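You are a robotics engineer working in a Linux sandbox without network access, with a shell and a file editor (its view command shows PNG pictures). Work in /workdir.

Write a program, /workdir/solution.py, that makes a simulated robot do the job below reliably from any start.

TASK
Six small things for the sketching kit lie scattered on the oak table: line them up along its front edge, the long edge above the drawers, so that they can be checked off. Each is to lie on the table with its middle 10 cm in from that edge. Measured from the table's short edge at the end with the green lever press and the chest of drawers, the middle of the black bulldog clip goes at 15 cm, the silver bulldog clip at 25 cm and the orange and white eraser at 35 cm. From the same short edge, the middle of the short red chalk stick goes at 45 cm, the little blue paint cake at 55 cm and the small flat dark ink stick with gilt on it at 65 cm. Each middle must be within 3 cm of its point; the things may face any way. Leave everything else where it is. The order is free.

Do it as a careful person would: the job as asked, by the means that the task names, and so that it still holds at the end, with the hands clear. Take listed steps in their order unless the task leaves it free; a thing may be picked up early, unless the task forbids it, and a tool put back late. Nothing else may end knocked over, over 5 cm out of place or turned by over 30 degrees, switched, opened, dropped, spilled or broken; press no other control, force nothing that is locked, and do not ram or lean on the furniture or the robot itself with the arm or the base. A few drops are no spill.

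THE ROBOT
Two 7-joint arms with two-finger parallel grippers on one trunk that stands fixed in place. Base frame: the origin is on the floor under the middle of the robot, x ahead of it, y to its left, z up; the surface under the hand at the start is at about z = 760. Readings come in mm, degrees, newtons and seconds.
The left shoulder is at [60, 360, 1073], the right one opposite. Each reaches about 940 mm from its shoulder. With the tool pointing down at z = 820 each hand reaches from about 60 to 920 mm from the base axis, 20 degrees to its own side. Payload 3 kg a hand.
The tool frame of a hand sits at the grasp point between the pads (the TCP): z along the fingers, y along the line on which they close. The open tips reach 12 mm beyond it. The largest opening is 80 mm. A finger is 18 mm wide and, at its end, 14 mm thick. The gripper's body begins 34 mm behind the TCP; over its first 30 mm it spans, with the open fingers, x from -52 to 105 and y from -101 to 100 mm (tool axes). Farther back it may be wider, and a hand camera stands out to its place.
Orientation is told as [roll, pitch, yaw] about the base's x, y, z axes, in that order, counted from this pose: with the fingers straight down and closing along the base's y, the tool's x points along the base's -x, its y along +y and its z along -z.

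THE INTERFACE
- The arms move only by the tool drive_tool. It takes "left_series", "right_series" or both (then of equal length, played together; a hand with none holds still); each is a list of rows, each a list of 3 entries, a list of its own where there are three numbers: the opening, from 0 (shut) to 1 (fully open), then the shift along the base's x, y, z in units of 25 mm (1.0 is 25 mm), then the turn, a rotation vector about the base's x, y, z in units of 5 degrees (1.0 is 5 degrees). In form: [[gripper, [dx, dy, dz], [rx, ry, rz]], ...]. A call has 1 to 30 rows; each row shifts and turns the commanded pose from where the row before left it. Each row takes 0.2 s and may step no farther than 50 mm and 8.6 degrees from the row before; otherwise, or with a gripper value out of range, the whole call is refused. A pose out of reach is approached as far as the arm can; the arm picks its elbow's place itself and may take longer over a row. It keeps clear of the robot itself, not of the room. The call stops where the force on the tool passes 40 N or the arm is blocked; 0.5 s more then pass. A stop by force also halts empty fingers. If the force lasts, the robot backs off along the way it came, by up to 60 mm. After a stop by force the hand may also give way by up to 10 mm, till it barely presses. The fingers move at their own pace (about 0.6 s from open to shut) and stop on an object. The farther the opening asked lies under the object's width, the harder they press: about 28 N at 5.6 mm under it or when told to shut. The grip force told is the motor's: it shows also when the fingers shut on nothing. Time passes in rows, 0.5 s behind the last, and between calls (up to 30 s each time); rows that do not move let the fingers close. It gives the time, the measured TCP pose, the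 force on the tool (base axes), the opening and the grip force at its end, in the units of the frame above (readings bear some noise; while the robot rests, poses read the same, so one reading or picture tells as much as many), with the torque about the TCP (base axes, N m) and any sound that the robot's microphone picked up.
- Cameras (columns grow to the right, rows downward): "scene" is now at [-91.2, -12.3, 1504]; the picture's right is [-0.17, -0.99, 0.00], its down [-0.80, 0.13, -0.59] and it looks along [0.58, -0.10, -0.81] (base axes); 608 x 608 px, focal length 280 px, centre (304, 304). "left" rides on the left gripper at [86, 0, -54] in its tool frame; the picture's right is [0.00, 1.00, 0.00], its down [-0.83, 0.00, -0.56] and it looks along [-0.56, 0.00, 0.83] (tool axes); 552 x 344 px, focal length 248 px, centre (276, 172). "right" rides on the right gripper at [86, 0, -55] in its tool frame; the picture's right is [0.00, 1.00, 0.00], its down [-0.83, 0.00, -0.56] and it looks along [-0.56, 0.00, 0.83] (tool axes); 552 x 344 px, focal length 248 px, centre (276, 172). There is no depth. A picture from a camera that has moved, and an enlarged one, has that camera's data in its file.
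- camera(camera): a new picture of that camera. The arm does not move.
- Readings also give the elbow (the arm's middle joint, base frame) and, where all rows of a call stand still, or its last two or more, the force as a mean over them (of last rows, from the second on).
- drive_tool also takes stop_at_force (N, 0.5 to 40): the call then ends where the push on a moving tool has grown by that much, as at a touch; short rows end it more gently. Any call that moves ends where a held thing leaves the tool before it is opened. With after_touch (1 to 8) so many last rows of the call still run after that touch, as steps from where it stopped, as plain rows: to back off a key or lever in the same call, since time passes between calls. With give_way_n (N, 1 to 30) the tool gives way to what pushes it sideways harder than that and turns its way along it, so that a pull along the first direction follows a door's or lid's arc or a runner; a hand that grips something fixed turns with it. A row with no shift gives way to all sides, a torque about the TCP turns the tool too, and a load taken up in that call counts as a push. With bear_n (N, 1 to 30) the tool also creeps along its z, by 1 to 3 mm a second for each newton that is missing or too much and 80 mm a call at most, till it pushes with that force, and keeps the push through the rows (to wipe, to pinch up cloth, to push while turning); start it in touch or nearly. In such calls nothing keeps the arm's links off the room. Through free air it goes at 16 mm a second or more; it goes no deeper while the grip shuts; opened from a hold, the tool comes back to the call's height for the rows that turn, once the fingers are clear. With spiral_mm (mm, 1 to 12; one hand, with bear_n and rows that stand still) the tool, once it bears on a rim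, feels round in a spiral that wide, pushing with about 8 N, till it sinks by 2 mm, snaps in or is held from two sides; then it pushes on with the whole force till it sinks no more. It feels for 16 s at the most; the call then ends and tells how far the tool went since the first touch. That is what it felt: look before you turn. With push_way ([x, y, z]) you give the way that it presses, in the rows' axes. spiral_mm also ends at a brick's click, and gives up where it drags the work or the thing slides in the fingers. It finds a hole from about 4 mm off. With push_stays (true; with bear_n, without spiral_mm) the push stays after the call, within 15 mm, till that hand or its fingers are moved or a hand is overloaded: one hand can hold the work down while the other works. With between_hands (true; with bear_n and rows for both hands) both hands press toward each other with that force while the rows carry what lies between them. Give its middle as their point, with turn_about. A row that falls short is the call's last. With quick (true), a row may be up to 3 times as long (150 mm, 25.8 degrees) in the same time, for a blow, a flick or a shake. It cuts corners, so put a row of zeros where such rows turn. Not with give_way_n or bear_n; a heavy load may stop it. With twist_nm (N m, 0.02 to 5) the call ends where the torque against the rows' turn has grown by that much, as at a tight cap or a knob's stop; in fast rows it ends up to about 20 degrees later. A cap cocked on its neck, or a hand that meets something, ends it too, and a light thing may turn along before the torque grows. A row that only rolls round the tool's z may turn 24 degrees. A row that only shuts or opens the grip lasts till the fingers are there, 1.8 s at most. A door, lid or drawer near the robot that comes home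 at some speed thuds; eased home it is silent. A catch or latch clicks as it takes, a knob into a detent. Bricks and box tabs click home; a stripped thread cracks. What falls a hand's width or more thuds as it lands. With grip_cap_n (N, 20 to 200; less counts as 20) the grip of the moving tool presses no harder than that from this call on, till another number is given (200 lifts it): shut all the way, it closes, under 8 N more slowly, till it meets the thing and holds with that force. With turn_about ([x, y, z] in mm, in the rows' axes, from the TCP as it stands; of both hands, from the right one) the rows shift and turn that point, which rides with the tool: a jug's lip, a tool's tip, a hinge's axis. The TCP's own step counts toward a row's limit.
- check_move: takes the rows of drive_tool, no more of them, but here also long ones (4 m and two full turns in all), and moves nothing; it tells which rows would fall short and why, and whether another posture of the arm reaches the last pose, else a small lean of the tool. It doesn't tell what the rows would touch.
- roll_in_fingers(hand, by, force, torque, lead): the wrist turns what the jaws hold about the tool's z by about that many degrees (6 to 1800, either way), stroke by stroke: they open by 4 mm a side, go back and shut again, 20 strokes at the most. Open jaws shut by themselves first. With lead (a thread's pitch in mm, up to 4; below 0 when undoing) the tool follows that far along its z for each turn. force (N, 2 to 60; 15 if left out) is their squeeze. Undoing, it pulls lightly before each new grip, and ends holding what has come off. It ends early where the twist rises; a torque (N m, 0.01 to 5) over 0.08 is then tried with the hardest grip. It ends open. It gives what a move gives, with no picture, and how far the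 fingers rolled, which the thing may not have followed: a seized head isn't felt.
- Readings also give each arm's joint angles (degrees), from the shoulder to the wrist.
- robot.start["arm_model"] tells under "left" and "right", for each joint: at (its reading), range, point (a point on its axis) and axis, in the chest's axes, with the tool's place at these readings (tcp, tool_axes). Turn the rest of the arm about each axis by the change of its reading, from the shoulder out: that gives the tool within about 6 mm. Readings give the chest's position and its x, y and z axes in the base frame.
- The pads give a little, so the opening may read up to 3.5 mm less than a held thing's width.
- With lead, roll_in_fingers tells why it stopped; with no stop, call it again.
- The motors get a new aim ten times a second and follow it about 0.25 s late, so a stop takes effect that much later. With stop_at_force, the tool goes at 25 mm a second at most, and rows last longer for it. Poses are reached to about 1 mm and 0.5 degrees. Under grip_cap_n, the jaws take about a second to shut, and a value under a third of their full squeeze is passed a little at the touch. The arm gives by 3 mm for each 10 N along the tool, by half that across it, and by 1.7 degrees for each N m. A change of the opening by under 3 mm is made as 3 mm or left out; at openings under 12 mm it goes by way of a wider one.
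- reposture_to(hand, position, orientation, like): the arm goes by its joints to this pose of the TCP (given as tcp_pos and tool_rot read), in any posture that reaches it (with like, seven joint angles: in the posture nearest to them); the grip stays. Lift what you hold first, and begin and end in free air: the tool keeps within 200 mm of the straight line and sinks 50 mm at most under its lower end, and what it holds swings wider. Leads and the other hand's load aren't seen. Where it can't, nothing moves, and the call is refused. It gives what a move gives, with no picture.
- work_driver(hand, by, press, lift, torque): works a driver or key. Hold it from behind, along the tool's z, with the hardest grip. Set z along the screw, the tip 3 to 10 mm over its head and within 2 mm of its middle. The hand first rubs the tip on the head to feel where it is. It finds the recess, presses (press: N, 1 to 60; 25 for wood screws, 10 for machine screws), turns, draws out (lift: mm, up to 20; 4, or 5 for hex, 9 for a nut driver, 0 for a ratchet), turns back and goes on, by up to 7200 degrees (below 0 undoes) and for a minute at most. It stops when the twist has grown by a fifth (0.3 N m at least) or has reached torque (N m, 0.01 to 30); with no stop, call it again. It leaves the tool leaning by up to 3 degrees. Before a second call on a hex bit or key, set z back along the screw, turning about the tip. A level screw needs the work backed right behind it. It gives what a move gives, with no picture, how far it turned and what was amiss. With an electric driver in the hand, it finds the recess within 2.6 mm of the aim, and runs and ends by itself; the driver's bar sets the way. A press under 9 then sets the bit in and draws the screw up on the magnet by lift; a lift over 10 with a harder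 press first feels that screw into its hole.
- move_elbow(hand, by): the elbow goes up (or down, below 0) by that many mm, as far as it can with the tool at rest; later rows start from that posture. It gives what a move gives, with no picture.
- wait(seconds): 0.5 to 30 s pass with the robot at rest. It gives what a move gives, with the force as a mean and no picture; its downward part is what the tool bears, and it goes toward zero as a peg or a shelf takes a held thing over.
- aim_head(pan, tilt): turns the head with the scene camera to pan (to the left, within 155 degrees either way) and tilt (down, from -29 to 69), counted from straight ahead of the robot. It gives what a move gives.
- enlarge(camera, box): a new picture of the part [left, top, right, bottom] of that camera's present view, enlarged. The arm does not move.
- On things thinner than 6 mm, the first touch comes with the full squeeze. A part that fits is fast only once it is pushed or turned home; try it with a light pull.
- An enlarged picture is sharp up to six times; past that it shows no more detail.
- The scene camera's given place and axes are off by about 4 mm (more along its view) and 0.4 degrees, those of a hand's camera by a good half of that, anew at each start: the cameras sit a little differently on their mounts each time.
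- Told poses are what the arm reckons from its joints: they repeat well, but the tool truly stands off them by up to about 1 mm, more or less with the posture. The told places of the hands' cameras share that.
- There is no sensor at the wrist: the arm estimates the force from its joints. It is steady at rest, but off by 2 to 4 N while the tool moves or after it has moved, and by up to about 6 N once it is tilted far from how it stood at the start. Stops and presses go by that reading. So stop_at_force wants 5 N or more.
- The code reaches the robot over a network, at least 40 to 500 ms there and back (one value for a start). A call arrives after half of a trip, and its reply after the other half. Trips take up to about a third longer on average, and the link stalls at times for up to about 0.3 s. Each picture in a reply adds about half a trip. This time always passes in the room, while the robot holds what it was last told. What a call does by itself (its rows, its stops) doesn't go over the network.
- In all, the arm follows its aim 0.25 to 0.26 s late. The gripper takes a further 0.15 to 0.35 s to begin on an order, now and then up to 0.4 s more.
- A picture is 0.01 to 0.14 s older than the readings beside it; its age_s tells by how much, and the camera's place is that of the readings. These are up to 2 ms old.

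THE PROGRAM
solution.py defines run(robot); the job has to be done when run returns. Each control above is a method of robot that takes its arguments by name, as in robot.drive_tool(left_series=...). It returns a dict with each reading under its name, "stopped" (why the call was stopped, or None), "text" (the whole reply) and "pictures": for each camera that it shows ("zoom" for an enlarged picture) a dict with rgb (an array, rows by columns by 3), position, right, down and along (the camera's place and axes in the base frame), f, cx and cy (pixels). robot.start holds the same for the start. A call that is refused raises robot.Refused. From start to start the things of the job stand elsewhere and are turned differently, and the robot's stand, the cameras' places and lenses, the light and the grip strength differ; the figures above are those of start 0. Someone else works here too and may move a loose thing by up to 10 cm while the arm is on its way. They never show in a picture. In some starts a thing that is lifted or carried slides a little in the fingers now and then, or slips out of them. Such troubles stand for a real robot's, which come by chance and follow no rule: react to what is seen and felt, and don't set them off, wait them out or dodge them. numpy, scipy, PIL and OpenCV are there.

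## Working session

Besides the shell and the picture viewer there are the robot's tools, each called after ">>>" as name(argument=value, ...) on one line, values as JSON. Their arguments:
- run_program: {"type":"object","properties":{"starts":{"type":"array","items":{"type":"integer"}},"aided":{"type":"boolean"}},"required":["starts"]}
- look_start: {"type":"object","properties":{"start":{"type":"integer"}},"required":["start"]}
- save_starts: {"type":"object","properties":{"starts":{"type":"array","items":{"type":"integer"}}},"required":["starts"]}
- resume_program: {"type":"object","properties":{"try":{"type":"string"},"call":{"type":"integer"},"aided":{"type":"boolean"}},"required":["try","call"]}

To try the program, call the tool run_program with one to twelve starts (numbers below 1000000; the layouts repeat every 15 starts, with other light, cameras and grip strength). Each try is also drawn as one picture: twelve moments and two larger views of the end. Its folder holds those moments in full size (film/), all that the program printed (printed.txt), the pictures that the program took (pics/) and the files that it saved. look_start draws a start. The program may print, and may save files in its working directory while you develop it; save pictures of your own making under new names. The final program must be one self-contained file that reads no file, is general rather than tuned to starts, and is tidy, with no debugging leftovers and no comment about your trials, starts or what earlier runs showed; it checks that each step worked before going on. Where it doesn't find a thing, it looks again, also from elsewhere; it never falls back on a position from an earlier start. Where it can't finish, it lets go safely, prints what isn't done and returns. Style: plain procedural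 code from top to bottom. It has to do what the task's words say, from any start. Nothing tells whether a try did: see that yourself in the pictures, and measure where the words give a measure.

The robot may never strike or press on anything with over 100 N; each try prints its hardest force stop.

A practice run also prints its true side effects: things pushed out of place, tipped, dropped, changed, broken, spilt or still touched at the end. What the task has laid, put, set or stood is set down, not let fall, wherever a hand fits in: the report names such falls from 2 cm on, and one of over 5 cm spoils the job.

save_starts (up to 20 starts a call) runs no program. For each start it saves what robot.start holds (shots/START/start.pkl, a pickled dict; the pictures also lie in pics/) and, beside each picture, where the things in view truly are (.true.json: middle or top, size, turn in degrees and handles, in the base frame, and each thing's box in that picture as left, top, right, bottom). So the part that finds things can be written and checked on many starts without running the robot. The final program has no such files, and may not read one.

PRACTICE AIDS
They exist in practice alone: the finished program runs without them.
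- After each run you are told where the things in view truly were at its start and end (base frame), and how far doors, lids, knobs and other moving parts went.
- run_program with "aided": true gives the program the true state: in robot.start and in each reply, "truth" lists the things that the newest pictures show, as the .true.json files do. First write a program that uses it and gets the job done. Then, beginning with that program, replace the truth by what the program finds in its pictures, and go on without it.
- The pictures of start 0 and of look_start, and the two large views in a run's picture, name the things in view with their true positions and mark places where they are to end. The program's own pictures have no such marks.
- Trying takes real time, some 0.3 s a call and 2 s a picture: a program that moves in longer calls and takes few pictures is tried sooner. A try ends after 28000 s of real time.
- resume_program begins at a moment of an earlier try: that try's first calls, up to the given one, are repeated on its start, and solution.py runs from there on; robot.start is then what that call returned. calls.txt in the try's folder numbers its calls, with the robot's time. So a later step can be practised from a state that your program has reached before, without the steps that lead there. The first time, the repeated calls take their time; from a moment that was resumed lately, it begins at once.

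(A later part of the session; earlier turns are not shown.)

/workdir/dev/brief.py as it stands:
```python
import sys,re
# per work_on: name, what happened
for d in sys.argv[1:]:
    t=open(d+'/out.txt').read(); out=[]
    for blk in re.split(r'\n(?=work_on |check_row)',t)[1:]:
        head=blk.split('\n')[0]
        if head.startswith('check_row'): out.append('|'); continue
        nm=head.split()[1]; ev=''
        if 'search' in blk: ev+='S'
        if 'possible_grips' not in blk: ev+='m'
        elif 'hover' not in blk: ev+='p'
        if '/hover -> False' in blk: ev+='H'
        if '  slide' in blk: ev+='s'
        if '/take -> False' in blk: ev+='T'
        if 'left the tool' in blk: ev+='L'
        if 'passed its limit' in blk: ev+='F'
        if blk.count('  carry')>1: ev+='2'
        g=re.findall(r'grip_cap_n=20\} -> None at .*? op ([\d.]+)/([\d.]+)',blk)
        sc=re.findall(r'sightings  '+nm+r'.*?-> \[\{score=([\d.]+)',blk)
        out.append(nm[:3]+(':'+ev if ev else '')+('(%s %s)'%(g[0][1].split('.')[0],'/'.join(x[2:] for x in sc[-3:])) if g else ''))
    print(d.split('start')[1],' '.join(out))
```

```bash
cd /workdir && python3 dev/brief.py runs/014_* | sed -e 's/([^)]*)//g'; for s in 30 36; do grep -B4 -A3 "passed its limit" runs/014_start$s/out.txt | cut -c1-250; echo; done
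```

```text
30 | red:Sm bla sil era blu ink red:S |
31 | bla sil:2 era red blu ink sil |
32 | bla red sil:2 era blu ink:p bla sil:2 ink:s sil ink |
33 | bla sil era red blu ink |
34 | red:SHT bla sil:2 era blu ink sil red |
35 | bla sil era red blu ink |
36 | bla:HT sil era red blu ink:p bla:m ink:sF bla ink |
37 | bla sil era red blu ink:s ink |
38 | bla sil era red blu ink |
39 | bla sil era red:HT blu ink red |
40 | bla sil era red blu ink |
41 | red blu:HT bla sil era ink blu |
sightings  ink stick 760.00 [626.9, 349.9] 350  -> [{score=0.57 at=[891.4, 276.4] yaw=181.50} {score=0.24 at=[912.9, 413.4] yaw=260.00} {score=0.00 at=[843.4, 512.9] yaw=211.50}]
feel_table  
  move  right [421.9, -300.1, 822.3] [0.0, 0.0, 0.0] 20  -> True at [421.3, -300.5, 821.5] F [-0.3, -0.6, -0.1] op 19.8/0.2 t 33.6 
  move  right [421.9, -300.1, 781.3] [0.0, 0.0, 0.0] 20 {step=5 stop_at_force=7} -> True at [422.1, -301.5, 781.6] F [-0.3, 0.6, 0.0] op 19.8/0.1 t 36.2 
  move  right [421.9, -300.1, 760.3] [0.0, 0.0, 0.0] 20 {step=0.75 stop_at_force=5} -> False at [421.7, -300.4, 772.9] F [0.0, 1.5, -0.3] op 19.8/0.1 t 39.9 stopped in row 16 (right hand): the force on the tool passed its limit at 40 N (the readin
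  move  right [421.7, -300.4, 830.6] [-0.0, -0.0, -0.0] 20 {step=20} -> True at [421.7, -300.7, 830.1] F [0.2, 0.8, -1.6] op 19.8/0.0 t 41.3 
/feel_table -> None
check_row  

    /hover -> True
    drive {grip_cap_n=20} -> None at [828.8, 244.3, 799.2] F [-0.2, -0.5, 0.5] op 0.0/0.1 t 236.6 
    move  left [829.0, 243.8, 786.8] [0.0, -20.0, 0.0] 0 {step=2 stop_at_force=6} -> True at [828.6, 243.7, 786.9] F [0.0, -0.3, -0.4] op 0.0/0.1 t 238.8 
    move  left [829.0, 243.8, 776.8] [0.0, -20.0, 0.0] 0 {step=0.75 stop_at_force=5} -> False at [828.6, 242.9, 781.9] F [0.0, 0.1, 1.2] op 0.0/0.1 t 241.5 stopped in row 11 (left hand): the force on the tool changed by as much as was asked; the 
    drive {bear_n=5} -> None at [814.4, 233.4, 781.7] F [0.4, -0.2, 0.7] op 0.0/0.6 t 244.6 stopped in row 13 (left hand): the force on the tool passed its limit at 40 N (the reading
    move  left [814.4, 233.4, 835.2] [0.0, -20.0, -0.0] 0 {step=20} -> True at [814.3, 233.8, 835.5] F [0.7, 0.7, -0.3] op 0.0/0.1 t 245.9 
  /slide -> None
/work_on -> None
```

```bash
cd /workdir; wc -l dev/full.py; cat dev/full.py
```

```text
898 dev/full.py
"""Lines up six small things along the front edge of the oak table.

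The table's corner is found with a hand camera and its height by touch. Each thing is then
found by its colours and outline, taken where the fingers have most room, carried low,
set down on its point and checked from above.

Lengths are in mm and angles in degrees. Places are in the robot's base frame, or are given as
(inward, along): in from the table's front edge and along it from the short edge on the right.
"""
import itertools

import cv2
import numpy as np
from scipy import ndimage
from scipy.spatial import cKDTree
from scipy.spatial.transform import Rotation


def block(x0, x1, width, top0, top1=None):
    """Corners of a block that lies on the table; its top slopes from top0 at x0 to top1 at x1."""
    ends = ((x0, top0), (x1, top1 or top0))
    return np.array([(x, y, z) for x, top in ends for y in (-width / 2, width / 2) for z in (0, top)], float)


CLIP = [block(-22, 0, 32, 2, 12), block(0, 22, 20, 12, 22)]

# along: its point's distance from the short edge. parts: convex pieces of its shape, long side along x.
# looks: the colours of each part. mark: the colours that give it away. sure: the match that leaves no doubt.
# holds: where along x the fingers may close across it, best first. flat: it may be taken by its ends, and slid.
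# The chalk is too thin for the jaws to close gently across it, so it is only taken by its ends.
THINGS = {
    "black bulldog clip": dict(along=150, parts=CLIP, looks=[["black", "blued"]] * 2, mark=["black", "blued"],
                               sure=0.6, holds=[-8, -5], flat=False),
    "silver bulldog clip": dict(along=250, parts=CLIP, looks=[["steel", "dull steel"]] * 2, mark=["steel"],
                                sure=0.66, holds=[-8, -5], flat=False),
    "eraser": dict(along=350, parts=[block(-31, 8, 22, 12), block(8, 31, 21, 12)], looks=[["orange"], ["white"]],
                   mark=["orange"], sure=0.5, holds=[0, -8, 8, -16, 16], flat=True),
    "red chalk": dict(along=450, parts=[block(-31, 31, 7.5, 7)], looks=[["red", "pink", "dark red"]], mark=["pink"],
                      sure=0.58, holds=[], flat=True),
    "blue paint cake": dict(along=550, parts=[block(-12, 12, 16, 8)], looks=[["blue"]], mark=["blue"],
                            sure=0.57, holds=[0, -4, 4], flat=True),
    "ink stick": dict(along=650, parts=[block(-24, 24, 11, 7)], looks=[["gilt", "dull gilt", "soot"]], mark=["gilt"],
                      sure=0.47, holds=[0, -6, 6, -12, 12, -18, 18], flat=True),
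}

# Log RGB to brightness, redness and yellowness, sheared so that shade on the oak changes only the brightness.
TONE = np.array([[0.333, 1.04, 0.133], [0.333, -0.96, 1.133], [0.333, 0.04, -0.867]], np.float32)

# Mean and spread of each colour's tone, counted from that of the oak in the same picture.
COLOURS = {
    "oak": ((-0.1, 0.0, 0.0), (0.4, 0.038, 0.07)),
    "paper": ((0.58, -0.16, -0.08), (0.12, 0.04, 0.06)),
    "black": ((-1.8, -0.32, -1.0), (0.4, 0.17, 0.38)),
    "blued": ((-0.8, -0.37, -0.9), (0.35, 0.08, 0.2)),
    "steel": ((0.2, -0.19, -0.19), (0.33, 0.045, 0.09)),
    "dull steel": ((-0.45, -0.23, -0.36), (0.33, 0.05, 0.1)),
    "orange": ((-0.25, 0.33, 0.8), (0.33, 0.08, 0.3)),
    "white": ((0.45, -0.17, -0.12), (0.3, 0.05, 0.1)),
    "red": ((-0.42, 0.42, -0.18), (0.25, 0.12, 0.1)),
    "pink": ((0.12, 0.09, -0.21), (0.25, 0.09, 0.06)),
    "dark red": ((-0.55, 0.22, -0.4), (0.45, 0.14, 0.15)),
    "blue": ((-0.37, -0.83, -1.13), (0.33, 0.28, 0.24)),
    "gilt": ((-0.1, -0.06, 0.19), (0.2, 0.03, 0.08)),
    "dull gilt": ((-0.38, -0.125, -0.12), (0.22, 0.035, 0.2)),
    "soot": ((-1.1, -0.19, -0.45), (0.42, 0.09, 0.45)),
}

# Where a finger's black pad meets its white shank: ahead of the TCP, outward from the pad's face, and up.
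PAD_RIM = [(-9.8, 9.7, -8.4), (-9.8, 8.6, 6.5), (6.8, 7.6, 6.5)]

SIDE = {"left": 1, "right": -1}
ROUGH_TABLE_Z = 760.0
INWARD = 100        # of the row, from the front edge
CLOSE_ENOUGH = 8    # from a thing's middle to its point
OPEN = 80.0
TIP = 12.3          # from the TCP to the fingertips
LOOK_HEIGHT = 150   # of the TCP over the table, for a close look
HIGH = 340          # of the TCP over the table, clear of all that stands on it
HOVER = 28          # of the fingertips over the table, clear of the low things
CARRY = 8           # of a carried thing over whatever lies under it
CLUTTERED = 280     # from this far inward, other things lie about
SQUEEZE = 20        # newtons
ENOUGH_ROOM = 2     # between the hand and its surroundings
MOST_TRIES = 9      # for each thing
STILL = [[0, 0, 0], [0, 0, 0]]
UP = np.array([0.0, 0.0, 1.0])


# ---------------------------------------------------------------- geometry

def turned(points, degrees):
    """Points (x, y first) turned about the vertical."""
    c, s = np.cos(np.radians(degrees)), np.sin(np.radians(degrees))
    out = np.array(points, float)
    out[..., :2] = out[..., :2] @ np.array([[c, s], [-s, c]])
    return out


def distance(a, b):
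    return float(np.linalg.norm(np.subtract(a, b)))


def attitude(lean, yaw):
    """The hand pointing down, turned by yaw; with a lean below 0 its body is behind its fingers."""
    return Rotation.from_euler("xyz", [0, lean, yaw], degrees=True)


def sheet(x0, x1, y0, y1, z, step):
    """Points spread over a level rectangle."""
    xs, ys = (np.linspace(a, b, int(abs(b - a) / step) + 2) for a, b in ((x0, x1), (y0, y1)))
    return np.array(list(itertools.product(xs, ys, [z])))


def to_base(job, inward, along):
    return job["corner"] + turned([inward, along], job["yaw"])


def to_table(job, places):
    return turned(places - job["corner"], -job["yaw"])


def goal(job, name):
    return to_base(job, INWARD, THINGS[name]["along"])


def size(name):
    """Length, width and height of a thing."""
    return np.ptp(np.vstack(THINGS[name]["parts"]), axis=0)


def footprint(job, name):
    """Points spread over the piece of table that a thing covers."""
    thing, (length, width, _) = job["things"][name], size(name)
    return turned(sheet(-length / 2, length / 2, -width / 2, width / 2, 0, 2)[:, :2], thing["yaw"]) + thing["at"]


def axes(picture):
    return np.array([picture["right"], picture["down"], picture["along"]])


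def plane_to_pixels(picture, z):
    """Homography from (x, y) on the level plane at height z to the picture's pixels."""
    lens = np.array([[picture["f"], 0, picture["cx"] - 0.5], [0, picture["f"], picture["cy"] - 0.5], [0, 0, 1]])
    return lens @ axes(picture) @ np.column_stack([[1, 0, 0], [0, 1, 0], z * UP - picture["position"]])


def mapped(homography, points):
    out = np.asarray(points, float) @ homography[:, :2].T + homography[:, 2]
    return out[..., :2] / out[..., 2:]


def pixels(picture, points):
    """Where points in space appear in a picture."""
    return np.array([mapped(plane_to_pixels(picture, point[2]), point[:2]) for point in points])


def silhouette(picture, points):
    """The pixels that a convex body with these corners covers."""
    hull = cv2.convexHull(np.round(pixels(picture, points)).astype(np.int32))
    return cv2.fillConvexPoly(np.zeros(picture["rgb"].shape[:2], np.uint8), hull, 1) > 0


def warped(image, homography, shape):
    return cv2.warpPerspective(image, homography, (int(shape[1]), int(shape[0])),
                               flags=cv2.INTER_LINEAR | cv2.WARP_INVERSE_MAP)


def from_above(picture, image, z, low, cells, step):
    """An image of this picture's size redrawn as a plan of the plane z: rows along x, columns along y."""
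    grid = np.array([[0, step, low[0]], [step, 0, low[1]], [0, 0, 1]])
    return warped(image, plane_to_pixels(picture, z) @ grid, (cells, cells))


# ---------------------------------------------------------------- moving the hands

def pose(job, hand):
    now = job["now"]
    return np.array(now[hand + "_tcp_pos"], float), Rotation.from_euler("xyz", now[hand + "_tool_rot"], degrees=True)


def rows_to(job, hand, place, turn, opening, step=40):
    """Rows that take a hand straight to a pose."""
    here, facing = pose(job, hand)
    shift, spin = place - here, (turn * facing.inv()).as_rotvec(degrees=True)
    count = int(np.clip(np.ceil(max(np.linalg.norm(shift) / step, np.linalg.norm(spin) / 7)), 1, 29))
    return [[opening / OPEN, (shift / count / 25).tolist(), (spin / count / 5).tolist()]] * count


def drive(job, hand, rows, **options):
    job["now"] = job["robot"].drive_tool(**{hand + "_series": rows}, **options)


def move(job, hand, place, turn, opening=OPEN, step=40, **options):
    """Moves a hand straight to a pose, and tells whether it got there."""
    drive(job, hand, rows_to(job, hand, place, turn, opening, step) + [[opening / OPEN, *STILL]], **options)
    return distance(pose(job, hand)[0], place) < 4


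def in_reach(job, hand, place, turn):
    reply = job["robot"].check_move(**{hand + "_series": rows_to(job, hand, place, turn, OPEN)})
    return "fall short" not in reply["text"]


def rise(job, hand, height, opening):
    """Takes a hand straight up, if it is lower than that over the table."""
    place, turn = pose(job, hand)
    if place[2] < job["z"] + height - 5:
        move(job, hand, np.array([*place[:2], job["z"] + height]), turn, opening, step=20)


def park(job, hand):
    """Takes a hand up, back and out to its own side."""
    place = np.array([380, 430 * SIDE[hand], job["z"] + 320])
    if distance(pose(job, hand)[0], place) > 10:
        rise(job, hand, 70, float(np.clip(job["now"][hand + "_opening"], 0, OPEN)))
        move(job, hand, place, attitude(0, 0))


def choose_hand(job, y):
    """The hand for work at this y; the other one is put out of its way."""
    hand, other = ("left", "right") if y > -30 else ("right", "left")
    park(job, other)
    return hand


def move_over(job, hand, spot, height, lean=0):
    """Brings the open hand over a spot, or as near as it reaches with ease."""
    shoulder = np.array([60, 360 * SIDE[hand]])
    spot = shoulder + (spot - shoulder) * min(1, 760 / distance(spot, shoulder))
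    move(job, hand, np.array([*spot, job["z"] + height]), attitude(lean, 0))


# ---------------------------------------------------------------- pictures

def log_grey(picture):
    return np.log(picture["rgb"].astype(np.float32).mean(2) + 12)


def prepare(job, camera, picture):
    """Corrects a picture's viewpoint, and marks its pixels that are clear of the fingers and on the table."""
    picture = dict(picture, clear=np.ones(picture["rgb"].shape[:2], bool))
    if camera in SIDE:
        picture["position"] = picture["position"] + job["offset"][camera] @ axes(picture)
        place, turn = pose(job, camera)
        half = job["now"][camera + "_opening"] / 2
        pad = list(itertools.product((-11, 11), (-2, 17), (-14, 7)))
        shank = [(x, y + out, z) for x in (-13, 13) for y in (4, 17) for out, z in ((0, 5), (12, 25), (12, 40))]
        for side, corners in itertools.product((-1, 1), (pad, shank)):
            corners = (np.array(corners) + [0, half, 0]) * [1, side, 1]
            picture["clear"] &= ~silhouette(picture, place + turn.apply(corners))
    if "corner" in job:
        grid = np.indices(picture["clear"].shape)[::-1].transpose(1, 2, 0)
        places = to_table(job, mapped(np.linalg.inv(plane_to_pixels(picture, job["z"])), grid))
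        picture["seen"] = picture["clear"] & np.all((places > -10) & (places < [630, 1000]), axis=2)
    return picture


def look(job, camera):
    return prepare(job, camera, job["robot"].camera(camera=camera)["pictures"][camera])


def look_closer(job, camera, picture, spot, times):
    """An enlarged picture of a spot on the table that the camera's present picture shows."""
    whole = np.array(picture["rgb"].shape[1::-1])
    part = whole // times
    start = np.clip(mapped(plane_to_pixels(picture, job["z"]), spot) - part / 2, 0, whole - part).astype(int)
    reply = job["robot"].enlarge(camera=camera, box=[*start.tolist(), *(start + part).tolist()])
    return prepare(job, camera, reply["pictures"]["zoom"])


def calibrate_camera(job, hand):
    """Measures how far a hand's camera sits off its told place, by where the black pads meet the white fingers."""
    picture, (place, turn) = look(job, hand), pose(job, hand)
    slope = cv2.GaussianBlur(cv2.Sobel(log_grey(picture), -1, 1, 0), (0, 0), 1)
    rim = np.vstack([np.linspace(a, b, 14)[1:-1] for a, b in zip(PAD_RIM, PAD_RIM[1:])])
    rim[:, 1] += job["now"][hand + "_opening"] / 2
    offsets = np.array(list(itertools.product(np.arange(-11, 11.1, 0.5), repeat=3)))
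    contrast = 0
    for side in (-1, 1):
        rays = (place + turn.apply(rim * [1, side, 1]) - picture["position"]) @ axes(picture).T - offsets[:, None]
        columns, rows = (picture["f"] * rays[..., i] / rays[..., 2] + picture[c] - 0.5 for i, c in enumerate(("cx", "cy")))
        contrast += side * ndimage.map_coordinates(slope, [rows, columns], order=1).mean(1)
    if contrast.max() > 2:
        job["offset"][hand] = offsets[contrast.argmax()]


# ---------------------------------------------------------------- the table

def grain(picture):
    """The fine texture of a picture, evened out in contrast."""
    grey = log_grey(picture)
    fine = cv2.GaussianBlur(grey, (0, 0), 0.7) - cv2.GaussianBlur(grey, (0, 0), 2.5)
    return fine / np.sqrt(cv2.GaussianBlur(fine * fine, (0, 0), 3) + 1e-5) * picture["clear"]


def sampled(plan, origin, yaw, rows, columns):
    """Values of a plan on a grid that starts at origin and is turned by yaw."""
    grid = turned(np.stack(np.meshgrid(rows, columns, indexing="ij"), -1), yaw) + origin
    return ndimage.map_coordinates(plan, grid.transpose(2, 0, 1), order=1)


def table_corner(pictures, z):
    """The table's front right corner and its turn, or None if these pictures don't show it.

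    Floor and chest are wooden too, but only the table top looks alike from all places
    once the pictures are redrawn on its plane.
    """
    low = pictures[0]["position"][:2] - 450
    first, *others = [from_above(p, grain(p), z, low, 900, 1) for p in pictures]
    alike = np.min([cv2.GaussianBlur(first * other, (0, 0), 4) for other in others], 0).clip(0, 0.5)
    front, side = np.zeros((2, 110, 190), np.float32)
    front[:20, 20:], front[20:40, 20:] = -1 / (20 * 170), 1 / (20 * 170)
    side[20:, :20], side[20:, 20:40] = -1 / (90 * 20), 1 / (90 * 20)
    span, fits = np.arange(-400, 400, 2.0), []
    for yaw in range(-15, 16):
        plan = sampled(alike, 450, yaw, span, span)
        contrast = [cv2.matchTemplate(plan, edge, cv2.TM_CCORR).clip(0) for edge in (front, side)]
        score = np.sqrt(contrast[0] * contrast[1])
        at = np.unravel_index(score.argmax(), score.shape)
        fits.append((score[at], yaw, *(450 + turned(span[np.array(at) + 20], yaw))))
    score, rough_yaw, *corner = max(fits)
    if score < 0.22:
        return None

    # The steps in brightness at the two edges place the corner more exactly.
< truncated lines 328-594 >
....astype(int)
    inside = np.all((cells >= 0) & (cells < 400), axis=1)
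    np.maximum.at(relief, tuple(cells[inside].T), tops[inside])
    relief = cv2.morphologyEx(relief, cv2.MORPH_CLOSE, np.ones((5, 5), np.uint8))
    layers = []
    for height in range(0, 130, 2):
        free = (relief <= max(height - 3, 0)).astype(np.uint8)
        outside, within = (cv2.distanceTransform(mask, cv2.DIST_L2, 5).clip(0, 30) for mask in (free, 1 - free))
        layers.append(outside - within)
    return np.array(layers)


def least_room(job, name, room, points):
    """The least distance from any of these points to an obstacle."""
    offsets = points - [*job["things"][name]["at"], job["z"]]
    cells = np.round(np.column_stack([offsets[:, 2] / 2, offsets[:, :2] + 200])).astype(int)
    return float(room[tuple(np.clip(cells, 0, np.array(room.shape) - 1).T)].min())


def underside(width, opening):
    """Points on the underside of the upright hand, from its TCP, with the space that the fingers close over."""
    half = opening / 2
    finger = np.vstack([sheet(-9, 9, width / 2, half + 14.5, -TIP, 2), sheet(-11, 11, half, half + 20, 5, 4),
                        sheet(-12, 12, half, half + 27, 15, 4)])
    body = [sheet(-27, 27, -103, 103, 34, 6), sheet(28, 54, -17, 17, 47, 6), sheet(-118, -30, -25, 25, 48, 6)]
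    return np.vstack([finger, finger * [1, -1, 1], *body])


def grip_pose(job, name, grip, height=1.5):
    """The hand's pose for a grip, with the lowest edge of its fingertips that high over the table."""
    thing, lean = job["things"][name], np.radians(grip["lean"])
    spot = thing["at"] + turned(grip["hold"], thing["yaw"])
    heel = TIP * np.cos(lean) + 9 * abs(np.sin(lean))
    return np.array([*spot, job["z"] + height + heel]), attitude(grip["lean"], thing["yaw"] + grip["spin"])


def twist(job, hand, name, spin):
    """How far from its easiest turn the wrist is, with the hand turned by spin against a thing."""
    return abs((job["things"][name]["yaw"] + spin + 20 * SIDE[hand] + 180) % 360 - 180)


def repeats(job, name, grip):
    """How often the hand was blocked in about this pose."""
    place = grip_pose(job, name, grip)[0]
    return sum(grip["lean"] == lean and distance(place, old) < 7 for old, lean in job["things"][name]["blocked"])


def possible_grips(job, hand, name, room):
    """The ways to take a thing, best first: with room all round, near its middle and with an easy wrist."""
    across, (length, width, _) = THINGS[name]["holds"], size(name)
    holds = [(hold, spin, width, 0.1 * abs(hold - across[0])) for hold in across for spin in (0, 180)]
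    if THINGS[name]["flat"]:
        holds += [(0, spin, length, 1.5) for spin in (90, 270)]
    # Deep among the other things, the hand leans back so that its body stays over the clear front.
    best_lean = -20 if to_table(job, job["things"][name]["at"])[0] > CLUTTERED else 0
    grips = []
    for (hold, spin, span, cost), lean, play in itertools.product(holds, (0, -10, -20, -25), (12, 7)):
        if twist(job, hand, name, spin) < 115:
            grip = dict(hold=[hold, 0], spin=spin, lean=lean, width=span, opening=span + play)
            place, turn = grip_pose(job, name, grip)
            grip["points"] = place + turn.apply(underside(span, span + play))
            grip["room"] = least_room(job, name, room, grip["points"])
            grip["cost"] = (cost + 0.08 * abs(lean - best_lean) + 0.01 * twist(job, hand, name, spin)
                            + 0.4 * (12 - play) + 3 * repeats(job, name, grip))
            grips.append(grip)
    return sorted(grips, key=lambda grip: grip["cost"] - min(grip["room"], 7))


def way_out(job, hand, name, room, grips):
    """The short slide over bare table that gives the fingers most room, or None if none helps."""
    covered, shut_hand, (length, _, height) = footprint(job, name), underside(0, 0), size(name)
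    underneath = np.column_stack([covered, np.full(len(covered), job["z"])])
    spin = min((0, 180), key=lambda spin: twist(job, hand, name, spin))
    ways = []
    for heading, far in itertools.product(range(0, 360, 30), (15, 25, 40)):
        # The fingertips bear on the leading side: the thing trails, and they keep off what it is leaving.
        hold = turned([1, 0], heading - job["things"][name]["yaw"]) * [0.2 * length, 8]
        shift = turned([far, 0, 0], heading)
        way = dict(hold=hold, spin=spin, lean=grips[0]["lean"], opening=20, shift=shift)
        place, turn = grip_pose(job, name, way, height)
        moving = np.vstack([underneath, place + turn.apply(shut_hand)])
        path = [least_room(job, name, room, moving + shift * part) for part in np.linspace(0, 1, 6)]
        after = max(min(least_room(job, name, room, grip["points"] + shift), 12) - grip["cost"] for grip in grips[:30])
        clear = path[0] > -5 and min(path) > min(path[0], 0) - 1 and to_table(job, covered + shift[:2]).min() > 15
        if clear and after > ENOUGH_ROOM:
            ways.append(dict(way, gain=after + 2 * min(*path, 4) - far / 10 - 6 * repeats(job, name, way)))
    ways.sort(key=lambda way: -way["gain"])
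    return next((way for way in ways if in_reach(job, hand, *grip_pose(job, name, way, height))), None)


def route(job, name, start, end):
    """A low way to carry a thing, round the others or over them: points with the lift that each needs."""
    others = [other for other in THINGS if other != name and not job["things"][other]["lost"]]
    covered = [(cKDTree(footprint(job, other)), size(other)[2]) for other in others]
    routes = []
    for via in [(start + end) / 2] + [to_base(job, u, v) for u in (100, 150, 200, 250) for v in range(50, 850, 50)]:
        legs = np.cumsum([0, distance(start, via), distance(via, end)])
        stations = np.linspace(0, legs[-1], 28)
        points = np.column_stack([np.interp(stations, legs, axis) for axis in np.transpose([start, via, end])])
        under = [height * (tree.query(points)[0] < 50) for tree, height in covered]
        under = ndimage.maximum_filter1d(np.max([*under, 20 * (to_table(job, points)[:, 0] > CLUTTERED)], 0), 3)
        routes.append((legs[-1] * np.mean(1 + under / 4), np.column_stack([points, CARRY + under])))
    return min(routes, key=lambda option: option[0])[1]


# ---------------------------------------------------------------- handling a thing

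def note_block(job, name, grip):
    job["things"][name]["blocked"].append((grip_pose(job, name, grip)[0], grip["lean"]))


def hover(job, hand, name, grip):
    """Brings the fingers just over a thing, low and from the front, and checks that it still lies there."""
    thing = job["things"][name]
    place, turn = grip_pose(job, name, grip, HOVER)
    move(job, hand, np.array([*pose(job, hand)[0][:2], job["z"] + 75]), turn, grip["opening"])
    if not move(job, hand, place, turn, grip["opening"], step=5, stop_at_force=10):
        note_block(job, name, grip)
        return False
    found = sightings(look(job, hand), name, job["z"], thing["at"], 12)
    if not found or found[0]["score"] < 0.6 * thing["sure"]:
        return False
    swing = (found[0]["yaw"] - thing["yaw"] + 90) % 180 - 90
    thing.update(at=found[0]["at"], yaw=thing["yaw"] + swing)
    return abs(swing) < 12 and move(job, hand, *grip_pose(job, name, grip, HOVER - 4), grip["opening"])


def holding(job, hand, least, most=OPEN):
    """Whether the fingers still stand on something between these widths."""
    now = job["now"]
    return least < now[hand + "_opening"] < most and "left the tool" not in (now["stopped"] or "")


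def let_go(job, hand, opening):
    drive(job, hand, [[opening / OPEN, *STILL]])
    job["held"] = None
    rise(job, hand, 75, opening)


def slide(job, hand, name, way):
    """Slides a thing over the table under the shut fingertips."""
    thing, shift = job["things"][name], way["shift"]
    if hover(job, hand, name, way):
        drive(job, hand, [[0, *STILL]], grip_cap_n=SQUEEZE)
        on_top, turn = grip_pose(job, name, way, size(name)[2])
        move(job, hand, on_top + 5 * UP, turn, 0, step=2, stop_at_force=6)
        if not job["now"]["stopped"]:
            move(job, hand, on_top - 5 * UP, turn, 0, step=0.75, stop_at_force=5)
        if job["now"]["stopped"] and abs(pose(job, hand)[0][2] - on_top[2]) < 3:
            drive(job, hand, [[0, *STILL]] * 2 + rows_to(job, hand, pose(job, hand)[0] + shift, turn, 0, 2.5), bear_n=5)
            thing["at"] = thing["at"] + shift[:2]
            thing["slides"] += 1
        else:
            note_block(job, name, way)
    rise(job, hand, 75, 0)


def take(job, hand, name, grip):
    """Closes the fingers on a thing where it lies. Tells whether they hold it."""
    if hover(job, hand, name, grip):
        place, turn = grip_pose(job, name, grip)
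        move(job, hand, place, turn, grip["opening"], step=2, stop_at_force=6)
        if pose(job, hand)[0][2] < place[2] + 2.5:
            drive(job, hand, [[0, *STILL]], grip_cap_n=SQUEEZE)
            if holding(job, hand, 3, grip["width"] + 4):
                job["held"] = hand
                return True
        note_block(job, name, grip)
    let_go(job, hand, grip["opening"])
    return False


def blockers(job, name, spot):
    """The other things that leave no room to set this one down at a spot."""
    def in_the_way(other):
        return np.all(np.abs(turned(footprint(job, other) - spot, -job["yaw"])) < [42, 56], axis=1).any()

    return [other for other in THINGS if other != name and not job["things"][other]["lost"] and in_the_way(other)]


def waiting_spot(job, name):
    """A free spot behind the row, near a thing's own point."""
    spots = [to_base(job, INWARD + 90, along) for along in range(100, 800, 25)]
    return min(spots, key=lambda spot: (len(blockers(job, name, spot)), distance(spot, goal(job, name))))


def carry(job, hand, points, turn):
    """Takes the shut hand up to the first point and on through the others, turning it on the way."""
    here, facing = pose(job, hand)
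    spin = (turn * facing.inv()).as_rotvec(degrees=True) / (len(points) - 1)
    up, *shifts = np.diff([here, *points], axis=0)
    rows = [[0, (up / 50).tolist(), [0, 0, 0]]] * 2 + [[0, (shift / 25).tolist(), (spin / 5).tolist()] for shift in shifts]
    drive(job, hand, rows + [[0, *STILL]])


def put_down(job, hand, name, grip):
    """Carries the held thing to its point, or to a waiting spot if that is taken, and sets it down."""
    thing, gap = job["things"][name], job["now"][hand + "_opening"] - 2
    place, turn = grip_pose(job, name, grip)
    level = attitude(grip["lean"], job["yaw"])
    to_middle = (level * turn.inv()).apply([*(thing["at"] - place[:2]), 0])[:2]
    spots = [waiting_spot(job, name)]
    if not blockers(job, name, goal(job, name)):
        spots.insert(0, goal(job, name))
    for spot in spots:
        carry(job, hand, route(job, name, pose(job, hand)[0][:2], spot - to_middle) + place[2] * UP, level)
        if holding(job, hand, gap):
            here, facing = pose(job, hand)
            move(job, hand, np.array([*here[:2], place[2]]), facing, 0, step=2, stop_at_force=6)
        if not holding(job, hand, gap) or pose(job, hand)[0][2] < place[2] + 4:
            break
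    thing["at"] = pose(job, hand)[0][:2] + to_middle
    let_go(job, hand, grip["opening"])


def in_place(job, name):
    thing = job["things"][name]
    return not thing["lost"] and distance(thing["at"], goal(job, name)) < CLOSE_ENOUGH


def work_on(job, name, last):
    """One try to bring a thing to its point. What comes of it is noted from a fresh look."""
    thing = job["things"][name]
    thing["tries"] += 1
    if thing["lost"] and not search(job, name):
        return
    expected = thing["at"]
    hand = choose_hand(job, (expected[1] + goal(job, name)[1]) / 2)
    main, seen = look_down(job, hand, expected)
    thing["lost"] = name not in seen
    if thing["lost"] or in_place(job, name) or distance(thing["at"], expected) > 40:
        return

    middle, others = pose(job, hand)[0][:2], []
    for shift in ((0, 40), (-40, 0)):
        move_over(job, hand, middle + shift, LOOK_HEIGHT)
        others.append(look(job, hand))
    room = map_room(job, name, main, others)
    grips = possible_grips(job, hand, name, room)
    grips = list(itertools.dropwhile(lambda grip: not in_reach(job, hand, *grip_pose(job, name, grip)), grips))
    if not grips:
        return

    cramped = grips[0]["room"] < ENOUGH_ROOM
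    if cramped and thing["tries"] == 1 and not last:
        return
    way = None
    if (cramped or len(thing["blocked"]) > 1) and THINGS[name]["flat"] and thing["slides"] < 2:
        way = way_out(job, hand, name, room, grips)
    if way:
        slide(job, hand, name, way)
    elif take(job, hand, name, grips[0]):
        put_down(job, hand, name, grips[0])
        thing["lost"] = name not in look_down(job, hand, thing["at"])[1]


def urgency(job, name, waiting):
    """Sort key: first what is tried least and has a free point, then what is in the way of others."""
    thing = job["things"][name]
    in_the_way = any(name in blockers(job, other, goal(job, other)) for other in waiting)
    return thing["tries"] + 2 * bool(blockers(job, name, goal(job, name))), not thing["lost"], not in_the_way


def line_up(job):
    """Works until a last look at the row finds nothing left that can be done."""
    def still_to_do():
        return [name for name in THINGS if not in_place(job, name) and job["things"][name]["tries"] < MOST_TRIES]

    check_row(job)
    while still_to_do():
        waiting = still_to_do()
        work_on(job, min(waiting, key=lambda name: urgency(job, name, waiting)), len(waiting) == 1)
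        if not still_to_do():
            check_row(job)


def finish(job):
    """Sets down what a hand may still hold, and takes both hands away."""
    hand = job["held"]
    if hand:
        place, turn = pose(job, hand)
        move(job, hand, np.array([*place[:2], job["z"] + TIP + 2]), turn, 0, step=2, stop_at_force=6)
        let_go(job, hand, min(job["now"][hand + "_opening"] + 12, OPEN))
    for hand in SIDE:
        park(job, hand)


def run(robot):
    things = {name: dict(at=None, yaw=0.0, lost=True, sure=THINGS[name]["sure"], tries=0, slides=0, blocked=[])
              for name in THINGS}
    job = dict(robot=robot, now=robot.start, z=ROUGH_TABLE_Z, things=things, held=None,
               offset={hand: np.zeros(3) for hand in SIDE})
    try:
        for hand in SIDE:
            park(job, hand)
            calibrate_camera(job, hand)
        if find_table(job):
            survey(job)
            feel_table(job)
            line_up(job)
        else:
            print("The table's corner was not found.")
    except robot.Refused as refusal:
        print("The robot refused a call:", refusal)
    finish(job)
    undone = [name for name in THINGS if not in_place(job, name)]
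    print("Not lined up: " + ", ".join(undone) + "." if undone else "All six things are lined up.")
```

```bash
cd /workdir; sed -n 326,596p dev/full.py
```

```text
    plan = np.mean([from_above(p, log_grey(p), z, low, 900, 1) for p in pictures], 0)
    near, fits = np.arange(-12, 22.0), []
    for yaw in rough_yaw + np.arange(-2.6, 2.7, 0.2):
        front = np.abs(np.diff(sampled(plan, corner, yaw, near, np.arange(20, 400.0)), axis=0).mean(1))
        side = np.abs(np.diff(sampled(plan, corner, yaw, np.arange(20, 200.0), near), axis=1)).mean(0)
        fits.append((front.max() + side.max() / 2, yaw, near[front.argmax()] + 0.5, near[side.argmax()] + 0.5))
    _, yaw, *shift = max(fits)
    return low + corner + turned(shift, yaw), yaw


def find_table(job):
    """Looks for the table's corner with the right hand, from one place after another."""
    for spot in np.array([(440, -300), (400, -450), (500, -180)]):
        pictures = []
        for shift in ((0, 0), (0, 40), (40, 0)):
            move_over(job, "right", spot + shift, HIGH, lean=20)
            pictures.append(look(job, "right"))
        found = table_corner(pictures, job["z"])
        if found:
            job["corner"], job["yaw"] = found
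            return True
    return False


def feel_table(job):
    """Finds the table's height by a light touch on a bare spot at its edge."""
    known = [thing["at"] for thing in job["things"].values() if thing["at"] is not None]
    spots = [to_base(job, 25, along) for along in range(100, 350, 50)]
    spot = max(spots, key=lambda s: min([120] + [distance(s, at) for at in known]))
    hand = choose_hand(job, spot[1])
    tips_down = np.array([*spot, job["z"] + TIP])
    move(job, hand, tips_down + 50 * UP, attitude(0, 0), 20)
    if move(job, hand, tips_down + 9 * UP, attitude(0, 0), 20, step=5, stop_at_force=7):
        move(job, hand, tips_down - 12 * UP, attitude(0, 0), 20, step=0.75, stop_at_force=5)
    if job["now"]["stopped"] and job["now"][hand + "_wrist_force"][2] > -3:
        job["z"] = pose(job, hand)[0][2] - TIP
    rise(job, hand, 70, 20)


# ---------------------------------------------------------------- finding the things

def colour_maps(picture, z):
    """For each colour, how well each pixel fits it."""
    logs = np.log(cv2.GaussianBlur(picture["rgb"].astype(np.float32), (0, 0), 0.8) + 12)
    tone = logs @ TONE
    warm = picture["seen"] & (logs[..., 0] - logs[..., 2] > 0.15)
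    samples = (tone[warm] if warm.sum() > 1000 else tone.reshape(-1, 3))[::7]
    oak = np.median(samples, 0)
    for _ in range(5):
        oak = np.average(samples, 0, np.exp(-0.5 * (((samples - oak) / COLOURS["oak"][1]) ** 2).sum(1)) + 1e-9)
    tone -= oak
    maps = {colour: np.exp(-0.5 * (((tone - np.float32(mean)) / np.float32(spread)) ** 2).sum(2))
            for colour, (mean, spread) in COLOURS.items()}
    # Paper has the colour of bright steel, but comes in sheets much larger than a clip.
    _, labels, stats, _ = cv2.connectedComponentsWithStats((maps["paper"] > 0.1).astype(np.uint8))
    mm_per_pixel = (picture["position"][2] - z) / -picture["along"][2] / picture["f"]
    sheets = (labels > 0) & (stats[labels, cv2.CC_STAT_AREA] * mm_per_pixel ** 2 > 2500)
    maps["steel"] *= ~ndimage.binary_dilation(sheets, iterations=3)
    return maps


def evidence(picture, colours, z):
    """How surely each pixel shows one of these colours rather than oak or something else."""
    if "colours" not in picture:
        picture["colours"] = colour_maps(picture, z)
    fit = np.max([picture["colours"][colour] for colour in colours], 0)
    return fit / (fit + picture["colours"]["oak"] + 0.03)


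def fit_outline(picture, signs, parts, z, middle, yaws, reach, step):
    """The best match of a shape's outline within reach of middle: (score, x, y, yaw)."""
    half = int((np.abs(np.vstack(parts)).max() + 22) / step)
    margin = half + int(reach / step)
    low = middle - margin * step
    plans = [from_above(picture, sign, z, low, 2 * margin + 1, step) for sign in signs]
    eye = picture["position"] - [*middle, z]
    band = cv2.getStructuringElement(cv2.MORPH_ELLIPSE, (2 * int(4 / step) + 1,) * 2)
    best = (-1.0, *middle, 0.0)
    for yaw in yaws:
        masks = []
        for part in parts:
            corners = turned(part, yaw)
            shadow = eye[:2] + (corners[:, :2] - eye[:2]) * (eye[2] / (eye[2] - corners[:, 2:]))
            hull = cv2.convexHull(np.round((shadow[:, ::-1] / step + half) * 16).astype(np.int32))
            masks.append(cv2.fillConvexPoly(np.zeros((2 * half + 1,) * 2, np.float32), hull, 1, shift=4))
        whole = np.max(masks, 0)
        rings = [cv2.dilate(mask, band) * (1 - whole) for mask in masks]
        area, around = np.sum(masks) + 1, np.sum(rings) + 1
        score = sum(cv2.matchTemplate(plan, mask / area - ring / around, cv2.TM_CCORR)
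                    for plan, mask, ring in zip(plans, masks, rings))
        at = np.unravel_index(score.argmax(), score.shape)
        best = max(best, (float(score[at]), *(low + (np.array(at) + half) * step), yaw))
    return best


def sightings(picture, name, z, near, within):
    """What looks like a thing in a picture, within some distance of a spot; the best match first."""
    parts = THINGS[name]["parts"]
    signs = [(evidence(picture, colours, z) - 0.4) * picture["seen"] for colours in THINGS[name]["looks"]]
    low = near - within - 40
    marked = from_above(picture, evidence(picture, THINGS[name]["mark"], z) * picture["seen"], z + 6, low, within + 40, 2)
    blobs = cv2.GaussianBlur(marked, (0, 0), 3) - cv2.GaussianBlur(marked, (0, 0), 12)
    peaks = np.argwhere((blobs == ndimage.maximum_filter(blobs, 15)) & (blobs > 0.04))
    found = []
    for peak in sorted(peaks, key=lambda p: -blobs[tuple(p)])[:10]:
        score, *at, yaw = fit_outline(picture, signs, parts, z, low + 2.0 * peak, range(0, 360, 10), 28, 1.5)
        if score > 0.25 and np.abs(at - near).max() < within:
            score, *at, yaw = fit_outline(picture, signs, parts, z, np.array(at), yaw + np.arange(-9, 10, 1.5), 4, 0.5)
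            spine = at + turned(np.outer(np.linspace(-0.45, 0.45, 40), [size(name)[0], 0]), yaw)
            share = ndimage.map_coordinates(marked, ((spine - low) / 2).T, order=1).mean()
            found.append(dict(score=score * min(1, share / 0.2), at=np.array(at), yaw=yaw))
    return sorted(found, key=lambda sighting: -sighting["score"])


def spot_thing(job, picture, name, near, within):
    """Notes where a thing lies, if the picture shows it plainly near that spot, or fairly well right at it."""
    thing, found = job["things"][name], sightings(picture, name, job["z"], near, within)
    expected = found and not thing["lost"] and distance(found[0]["at"], thing["at"]) < 15
    if not found or found[0]["score"] < thing["sure"] * (0.8 if expected else 1):
        return False
    thing.update(at=found[0]["at"], yaw=found[0]["yaw"], lost=False)
    return True


def look_down(job, hand, spot):
    """Takes a close look at a spot, and notes the things around it. Gives the picture and their names."""
    move_over(job, hand, spot - [50, 0], LOOK_HEIGHT)
    picture = look(job, hand)
    around = [name for name, thing in job["things"].items() if not thing["lost"] and distance(thing["at"], spot) < 190]
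    return picture, [name for name in around if spot_thing(job, picture, name, job["things"][name]["at"], 110)]


def wide_views(job, camera):
    """Enlarged pictures of the table with their middles, from the head or from a hand high over it."""
    if camera == "scene":
        for hand in SIDE:
            park(job, hand)
        job["now"] = job["robot"].aim_head(pan=0, tilt=48)
        spots, times = [to_base(job, 230, along) for along in (150, 450, 750)], 4
    else:
        along = 620 if camera == "left" else 200
        park(job, "right" if camera == "left" else "left")
        move_over(job, camera, to_base(job, 100, along), HIGH)
        spots, times = [to_base(job, u, along + v) for u in (130, 400) for v in (-130, 130)], 2
    picture = look(job, camera)
    return [(look_closer(job, camera, picture, spot, times), spot) for spot in spots]


def candidates(job, views, name):
    """The few best distinct sightings of a thing in these views."""
    found = [s for picture, spot in views for s in sightings(picture, name, job["z"], spot, 350) if s["score"] > 0.3]
    distinct = []
    for sighting in sorted(found, key=lambda s: -s["score"]):
        if all(distance(sighting["at"], other["at"]) > 30 for other in distinct):
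            distinct.append(sighting)
    return distinct[:3]


def survey(job):
    """Takes a first look at all the things with the head camera."""
    views = wide_views(job, "scene")
    for name, thing in job["things"].items():
        found = candidates(job, views, name)
        if found and found[0]["score"] > thing["sure"]:
            thing.update(at=found[0]["at"], yaw=found[0]["yaw"], lost=False)


def search(job, name):
    """Looks all over the table for a lost thing, and checks each likeness from straight above."""
    for camera in ("scene", "left", "right"):
        for sighting in candidates(job, wide_views(job, camera), name):
            hand = choose_hand(job, sighting["at"][1])
            park(job, hand)
            move_over(job, hand, sighting["at"] - [60, 0], HIGH)
            picture = look_closer(job, hand, look(job, hand), sighting["at"], 2)
            found = spot_thing(job, picture, name, sighting["at"], 40)
            park(job, hand)
            if found:
                return True
    # A thing that has tipped over matches its outline less well, so ask for less where it was last seen.
    thing = job["things"][name]
    thing.update(sure=max(0.8 * thing["sure"], 0.35), lost=thing["at"] is None)
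    return not thing["lost"]


def check_row(job):
    """Looks at the whole row from close by. A thing that isn't where it was last seen counts as lost."""
    for along in (250, 550):
        spot = to_base(job, INWARD + 30, along)
        _, seen = look_down(job, choose_hand(job, spot[1]), spot)
        for name, thing in job["things"].items():
            if name not in seen and not thing["lost"] and distance(thing["at"], spot) < 130:
                thing["lost"] = True


# ---------------------------------------------------------------- the room around a thing

def texture(picture):
    """The fine detail of a picture in each colour, without soft shadows."""
    logs = np.log(picture["rgb"].astype(np.float32) + 12)
    return (cv2.GaussianBlur(logs, (0, 0), 0.7) - cv2.GaussianBlur(logs, (0, 0), 3)) * picture["clear"][..., None]


def table_slip(main, other, z):
    """The small shift of the table's plane between two pictures that the told poses leave over."""
    to_plane = np.linalg.inv(plane_to_pixels(main, z))
    first, second = (np.clip(texture(p).mean(2) * 400 + 128, 0, 255).astype(np.uint8) for p in (main, other))
    second = warped(second, plane_to_pixels(other, z) @ to_plane, first.shape)
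    here = (np.argwhere(main["clear"][::10, ::10])[:, ::-1] * 10).astype(np.float32)
    there, found, _ = cv2.calcOpticalFlowPyrLK(first, second, here, None, winSize=(15, 15), maxLevel=1)
    here, there = (mapped(to_plane, points[found[:, 0] > 0]) for points in (here, there))
    slip = cv2.estimateAffinePartial2D(here, there, ransacReprojThreshold=0.35)[0] if len(here) > 50 else None
    return np.eye(3) if slip is None else np.vstack([slip, [0, 0, 1]])


def pixel_heights(main, others, z):
    """How far over the table each pixel of the main picture lies (0 where unsure), from views beside it."""
    def window(image):
        return cv2.GaussianBlur(image[..., 0] + image[..., 1] + image[..., 2], (0, 0), 2.0)

    heights = np.r_[-1.5:30:1.5, 30:125:2.0]
    first = texture(main)
    energy = window(first * first) + 3e-4
    fit = np.zeros((len(heights), *energy.shape), np.float32)
    for other in others:
        second, slip = texture(other), table_slip(main, other, z)
        for level, height in zip(fit, z + heights):
            warp = plane_to_pixels(other, height) @ slip @ np.linalg.inv(plane_to_pixels(main, height))
            moved = warped(second, warp, energy.shape)
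            level += window(first * moved) / np.sqrt(energy * (window(moved * moved) + 3e-4)) / len(others)
    best = fit.max(0)
    raised = ndimage.binary_opening((best > 0.7) & (best > fit[:3].max(0) + 0.06), iterations=2)
    levels, _ = cv2.filterSpeckles((fit.argmax(0) * raised).astype(np.int16), 0, 200, 2)
    return heights[levels].clip(0)


def map_room(job, name, main, others):
    """The level distance to the nearest obstacle around a thing, below 0 inside one.

    The map has a layer for every 2 mm of height, and cells of 1 mm with the thing at (200, 200).
    """
    thing, z = job["things"][name], job["z"]
    heights = pixel_heights(main, others, z)
    # What is too low to show its height still shows by its colour.
    colours = main["colours"]
    strange = ndimage.binary_opening(np.maximum(colours["oak"], colours["paper"]) < 1e-3, iterations=2)
    heights[strange & (heights == 0)] = 2.5
    itself = silhouette(main, turned(np.vstack(THINGS[name]["parts"]), thing["yaw"]) + [*thing["at"], z])
    heights[(ndimage.distance_transform_edt(~itself) < 8) | ~main["clear"]] = 0
    # Specks, and patches with nothing but the oak's own colour, are false matches.
    patches, _ = ndimage.label(heights)
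    heights[np.bincount(patches.ravel(), (colours["oak"] < 0.02).ravel())[patches] < 40] = 0

    rows, columns = np.nonzero(heights)
    tops = heights[rows, columns]
    behind = mapped(np.linalg.inv(plane_to_pixels(main, z)), np.column_stack([columns, rows]))
    eye = main["position"]
    places = behind + (eye[:2] - behind) * (tops / (eye[2] - z))[:, None]
    on_table = np.all(to_table(job, places) > 0, axis=1)
    places, tops = places[on_table], tops[on_table]
    for other in THINGS:
        if other != name and not job["things"][other]["lost"]:
            covered = footprint(job, other)
            places, tops = np.vstack([places, covered]), np.r_[tops, [size(other)[2]] * len(covered)]

    relief = np.zeros((400, 400), np.float32)
    cells = np.round(places - thing["at"] + 200).astype(int)
    inside = np.all((cells >= 0) & (cells < 400), axis=1)
    np.maximum.at(relief, tuple(cells[inside].T), tops[inside])
    relief = cv2.morphologyEx(relief, cv2.MORPH_CLOSE, np.ones((5, 5), np.uint8))
    layers = []
```

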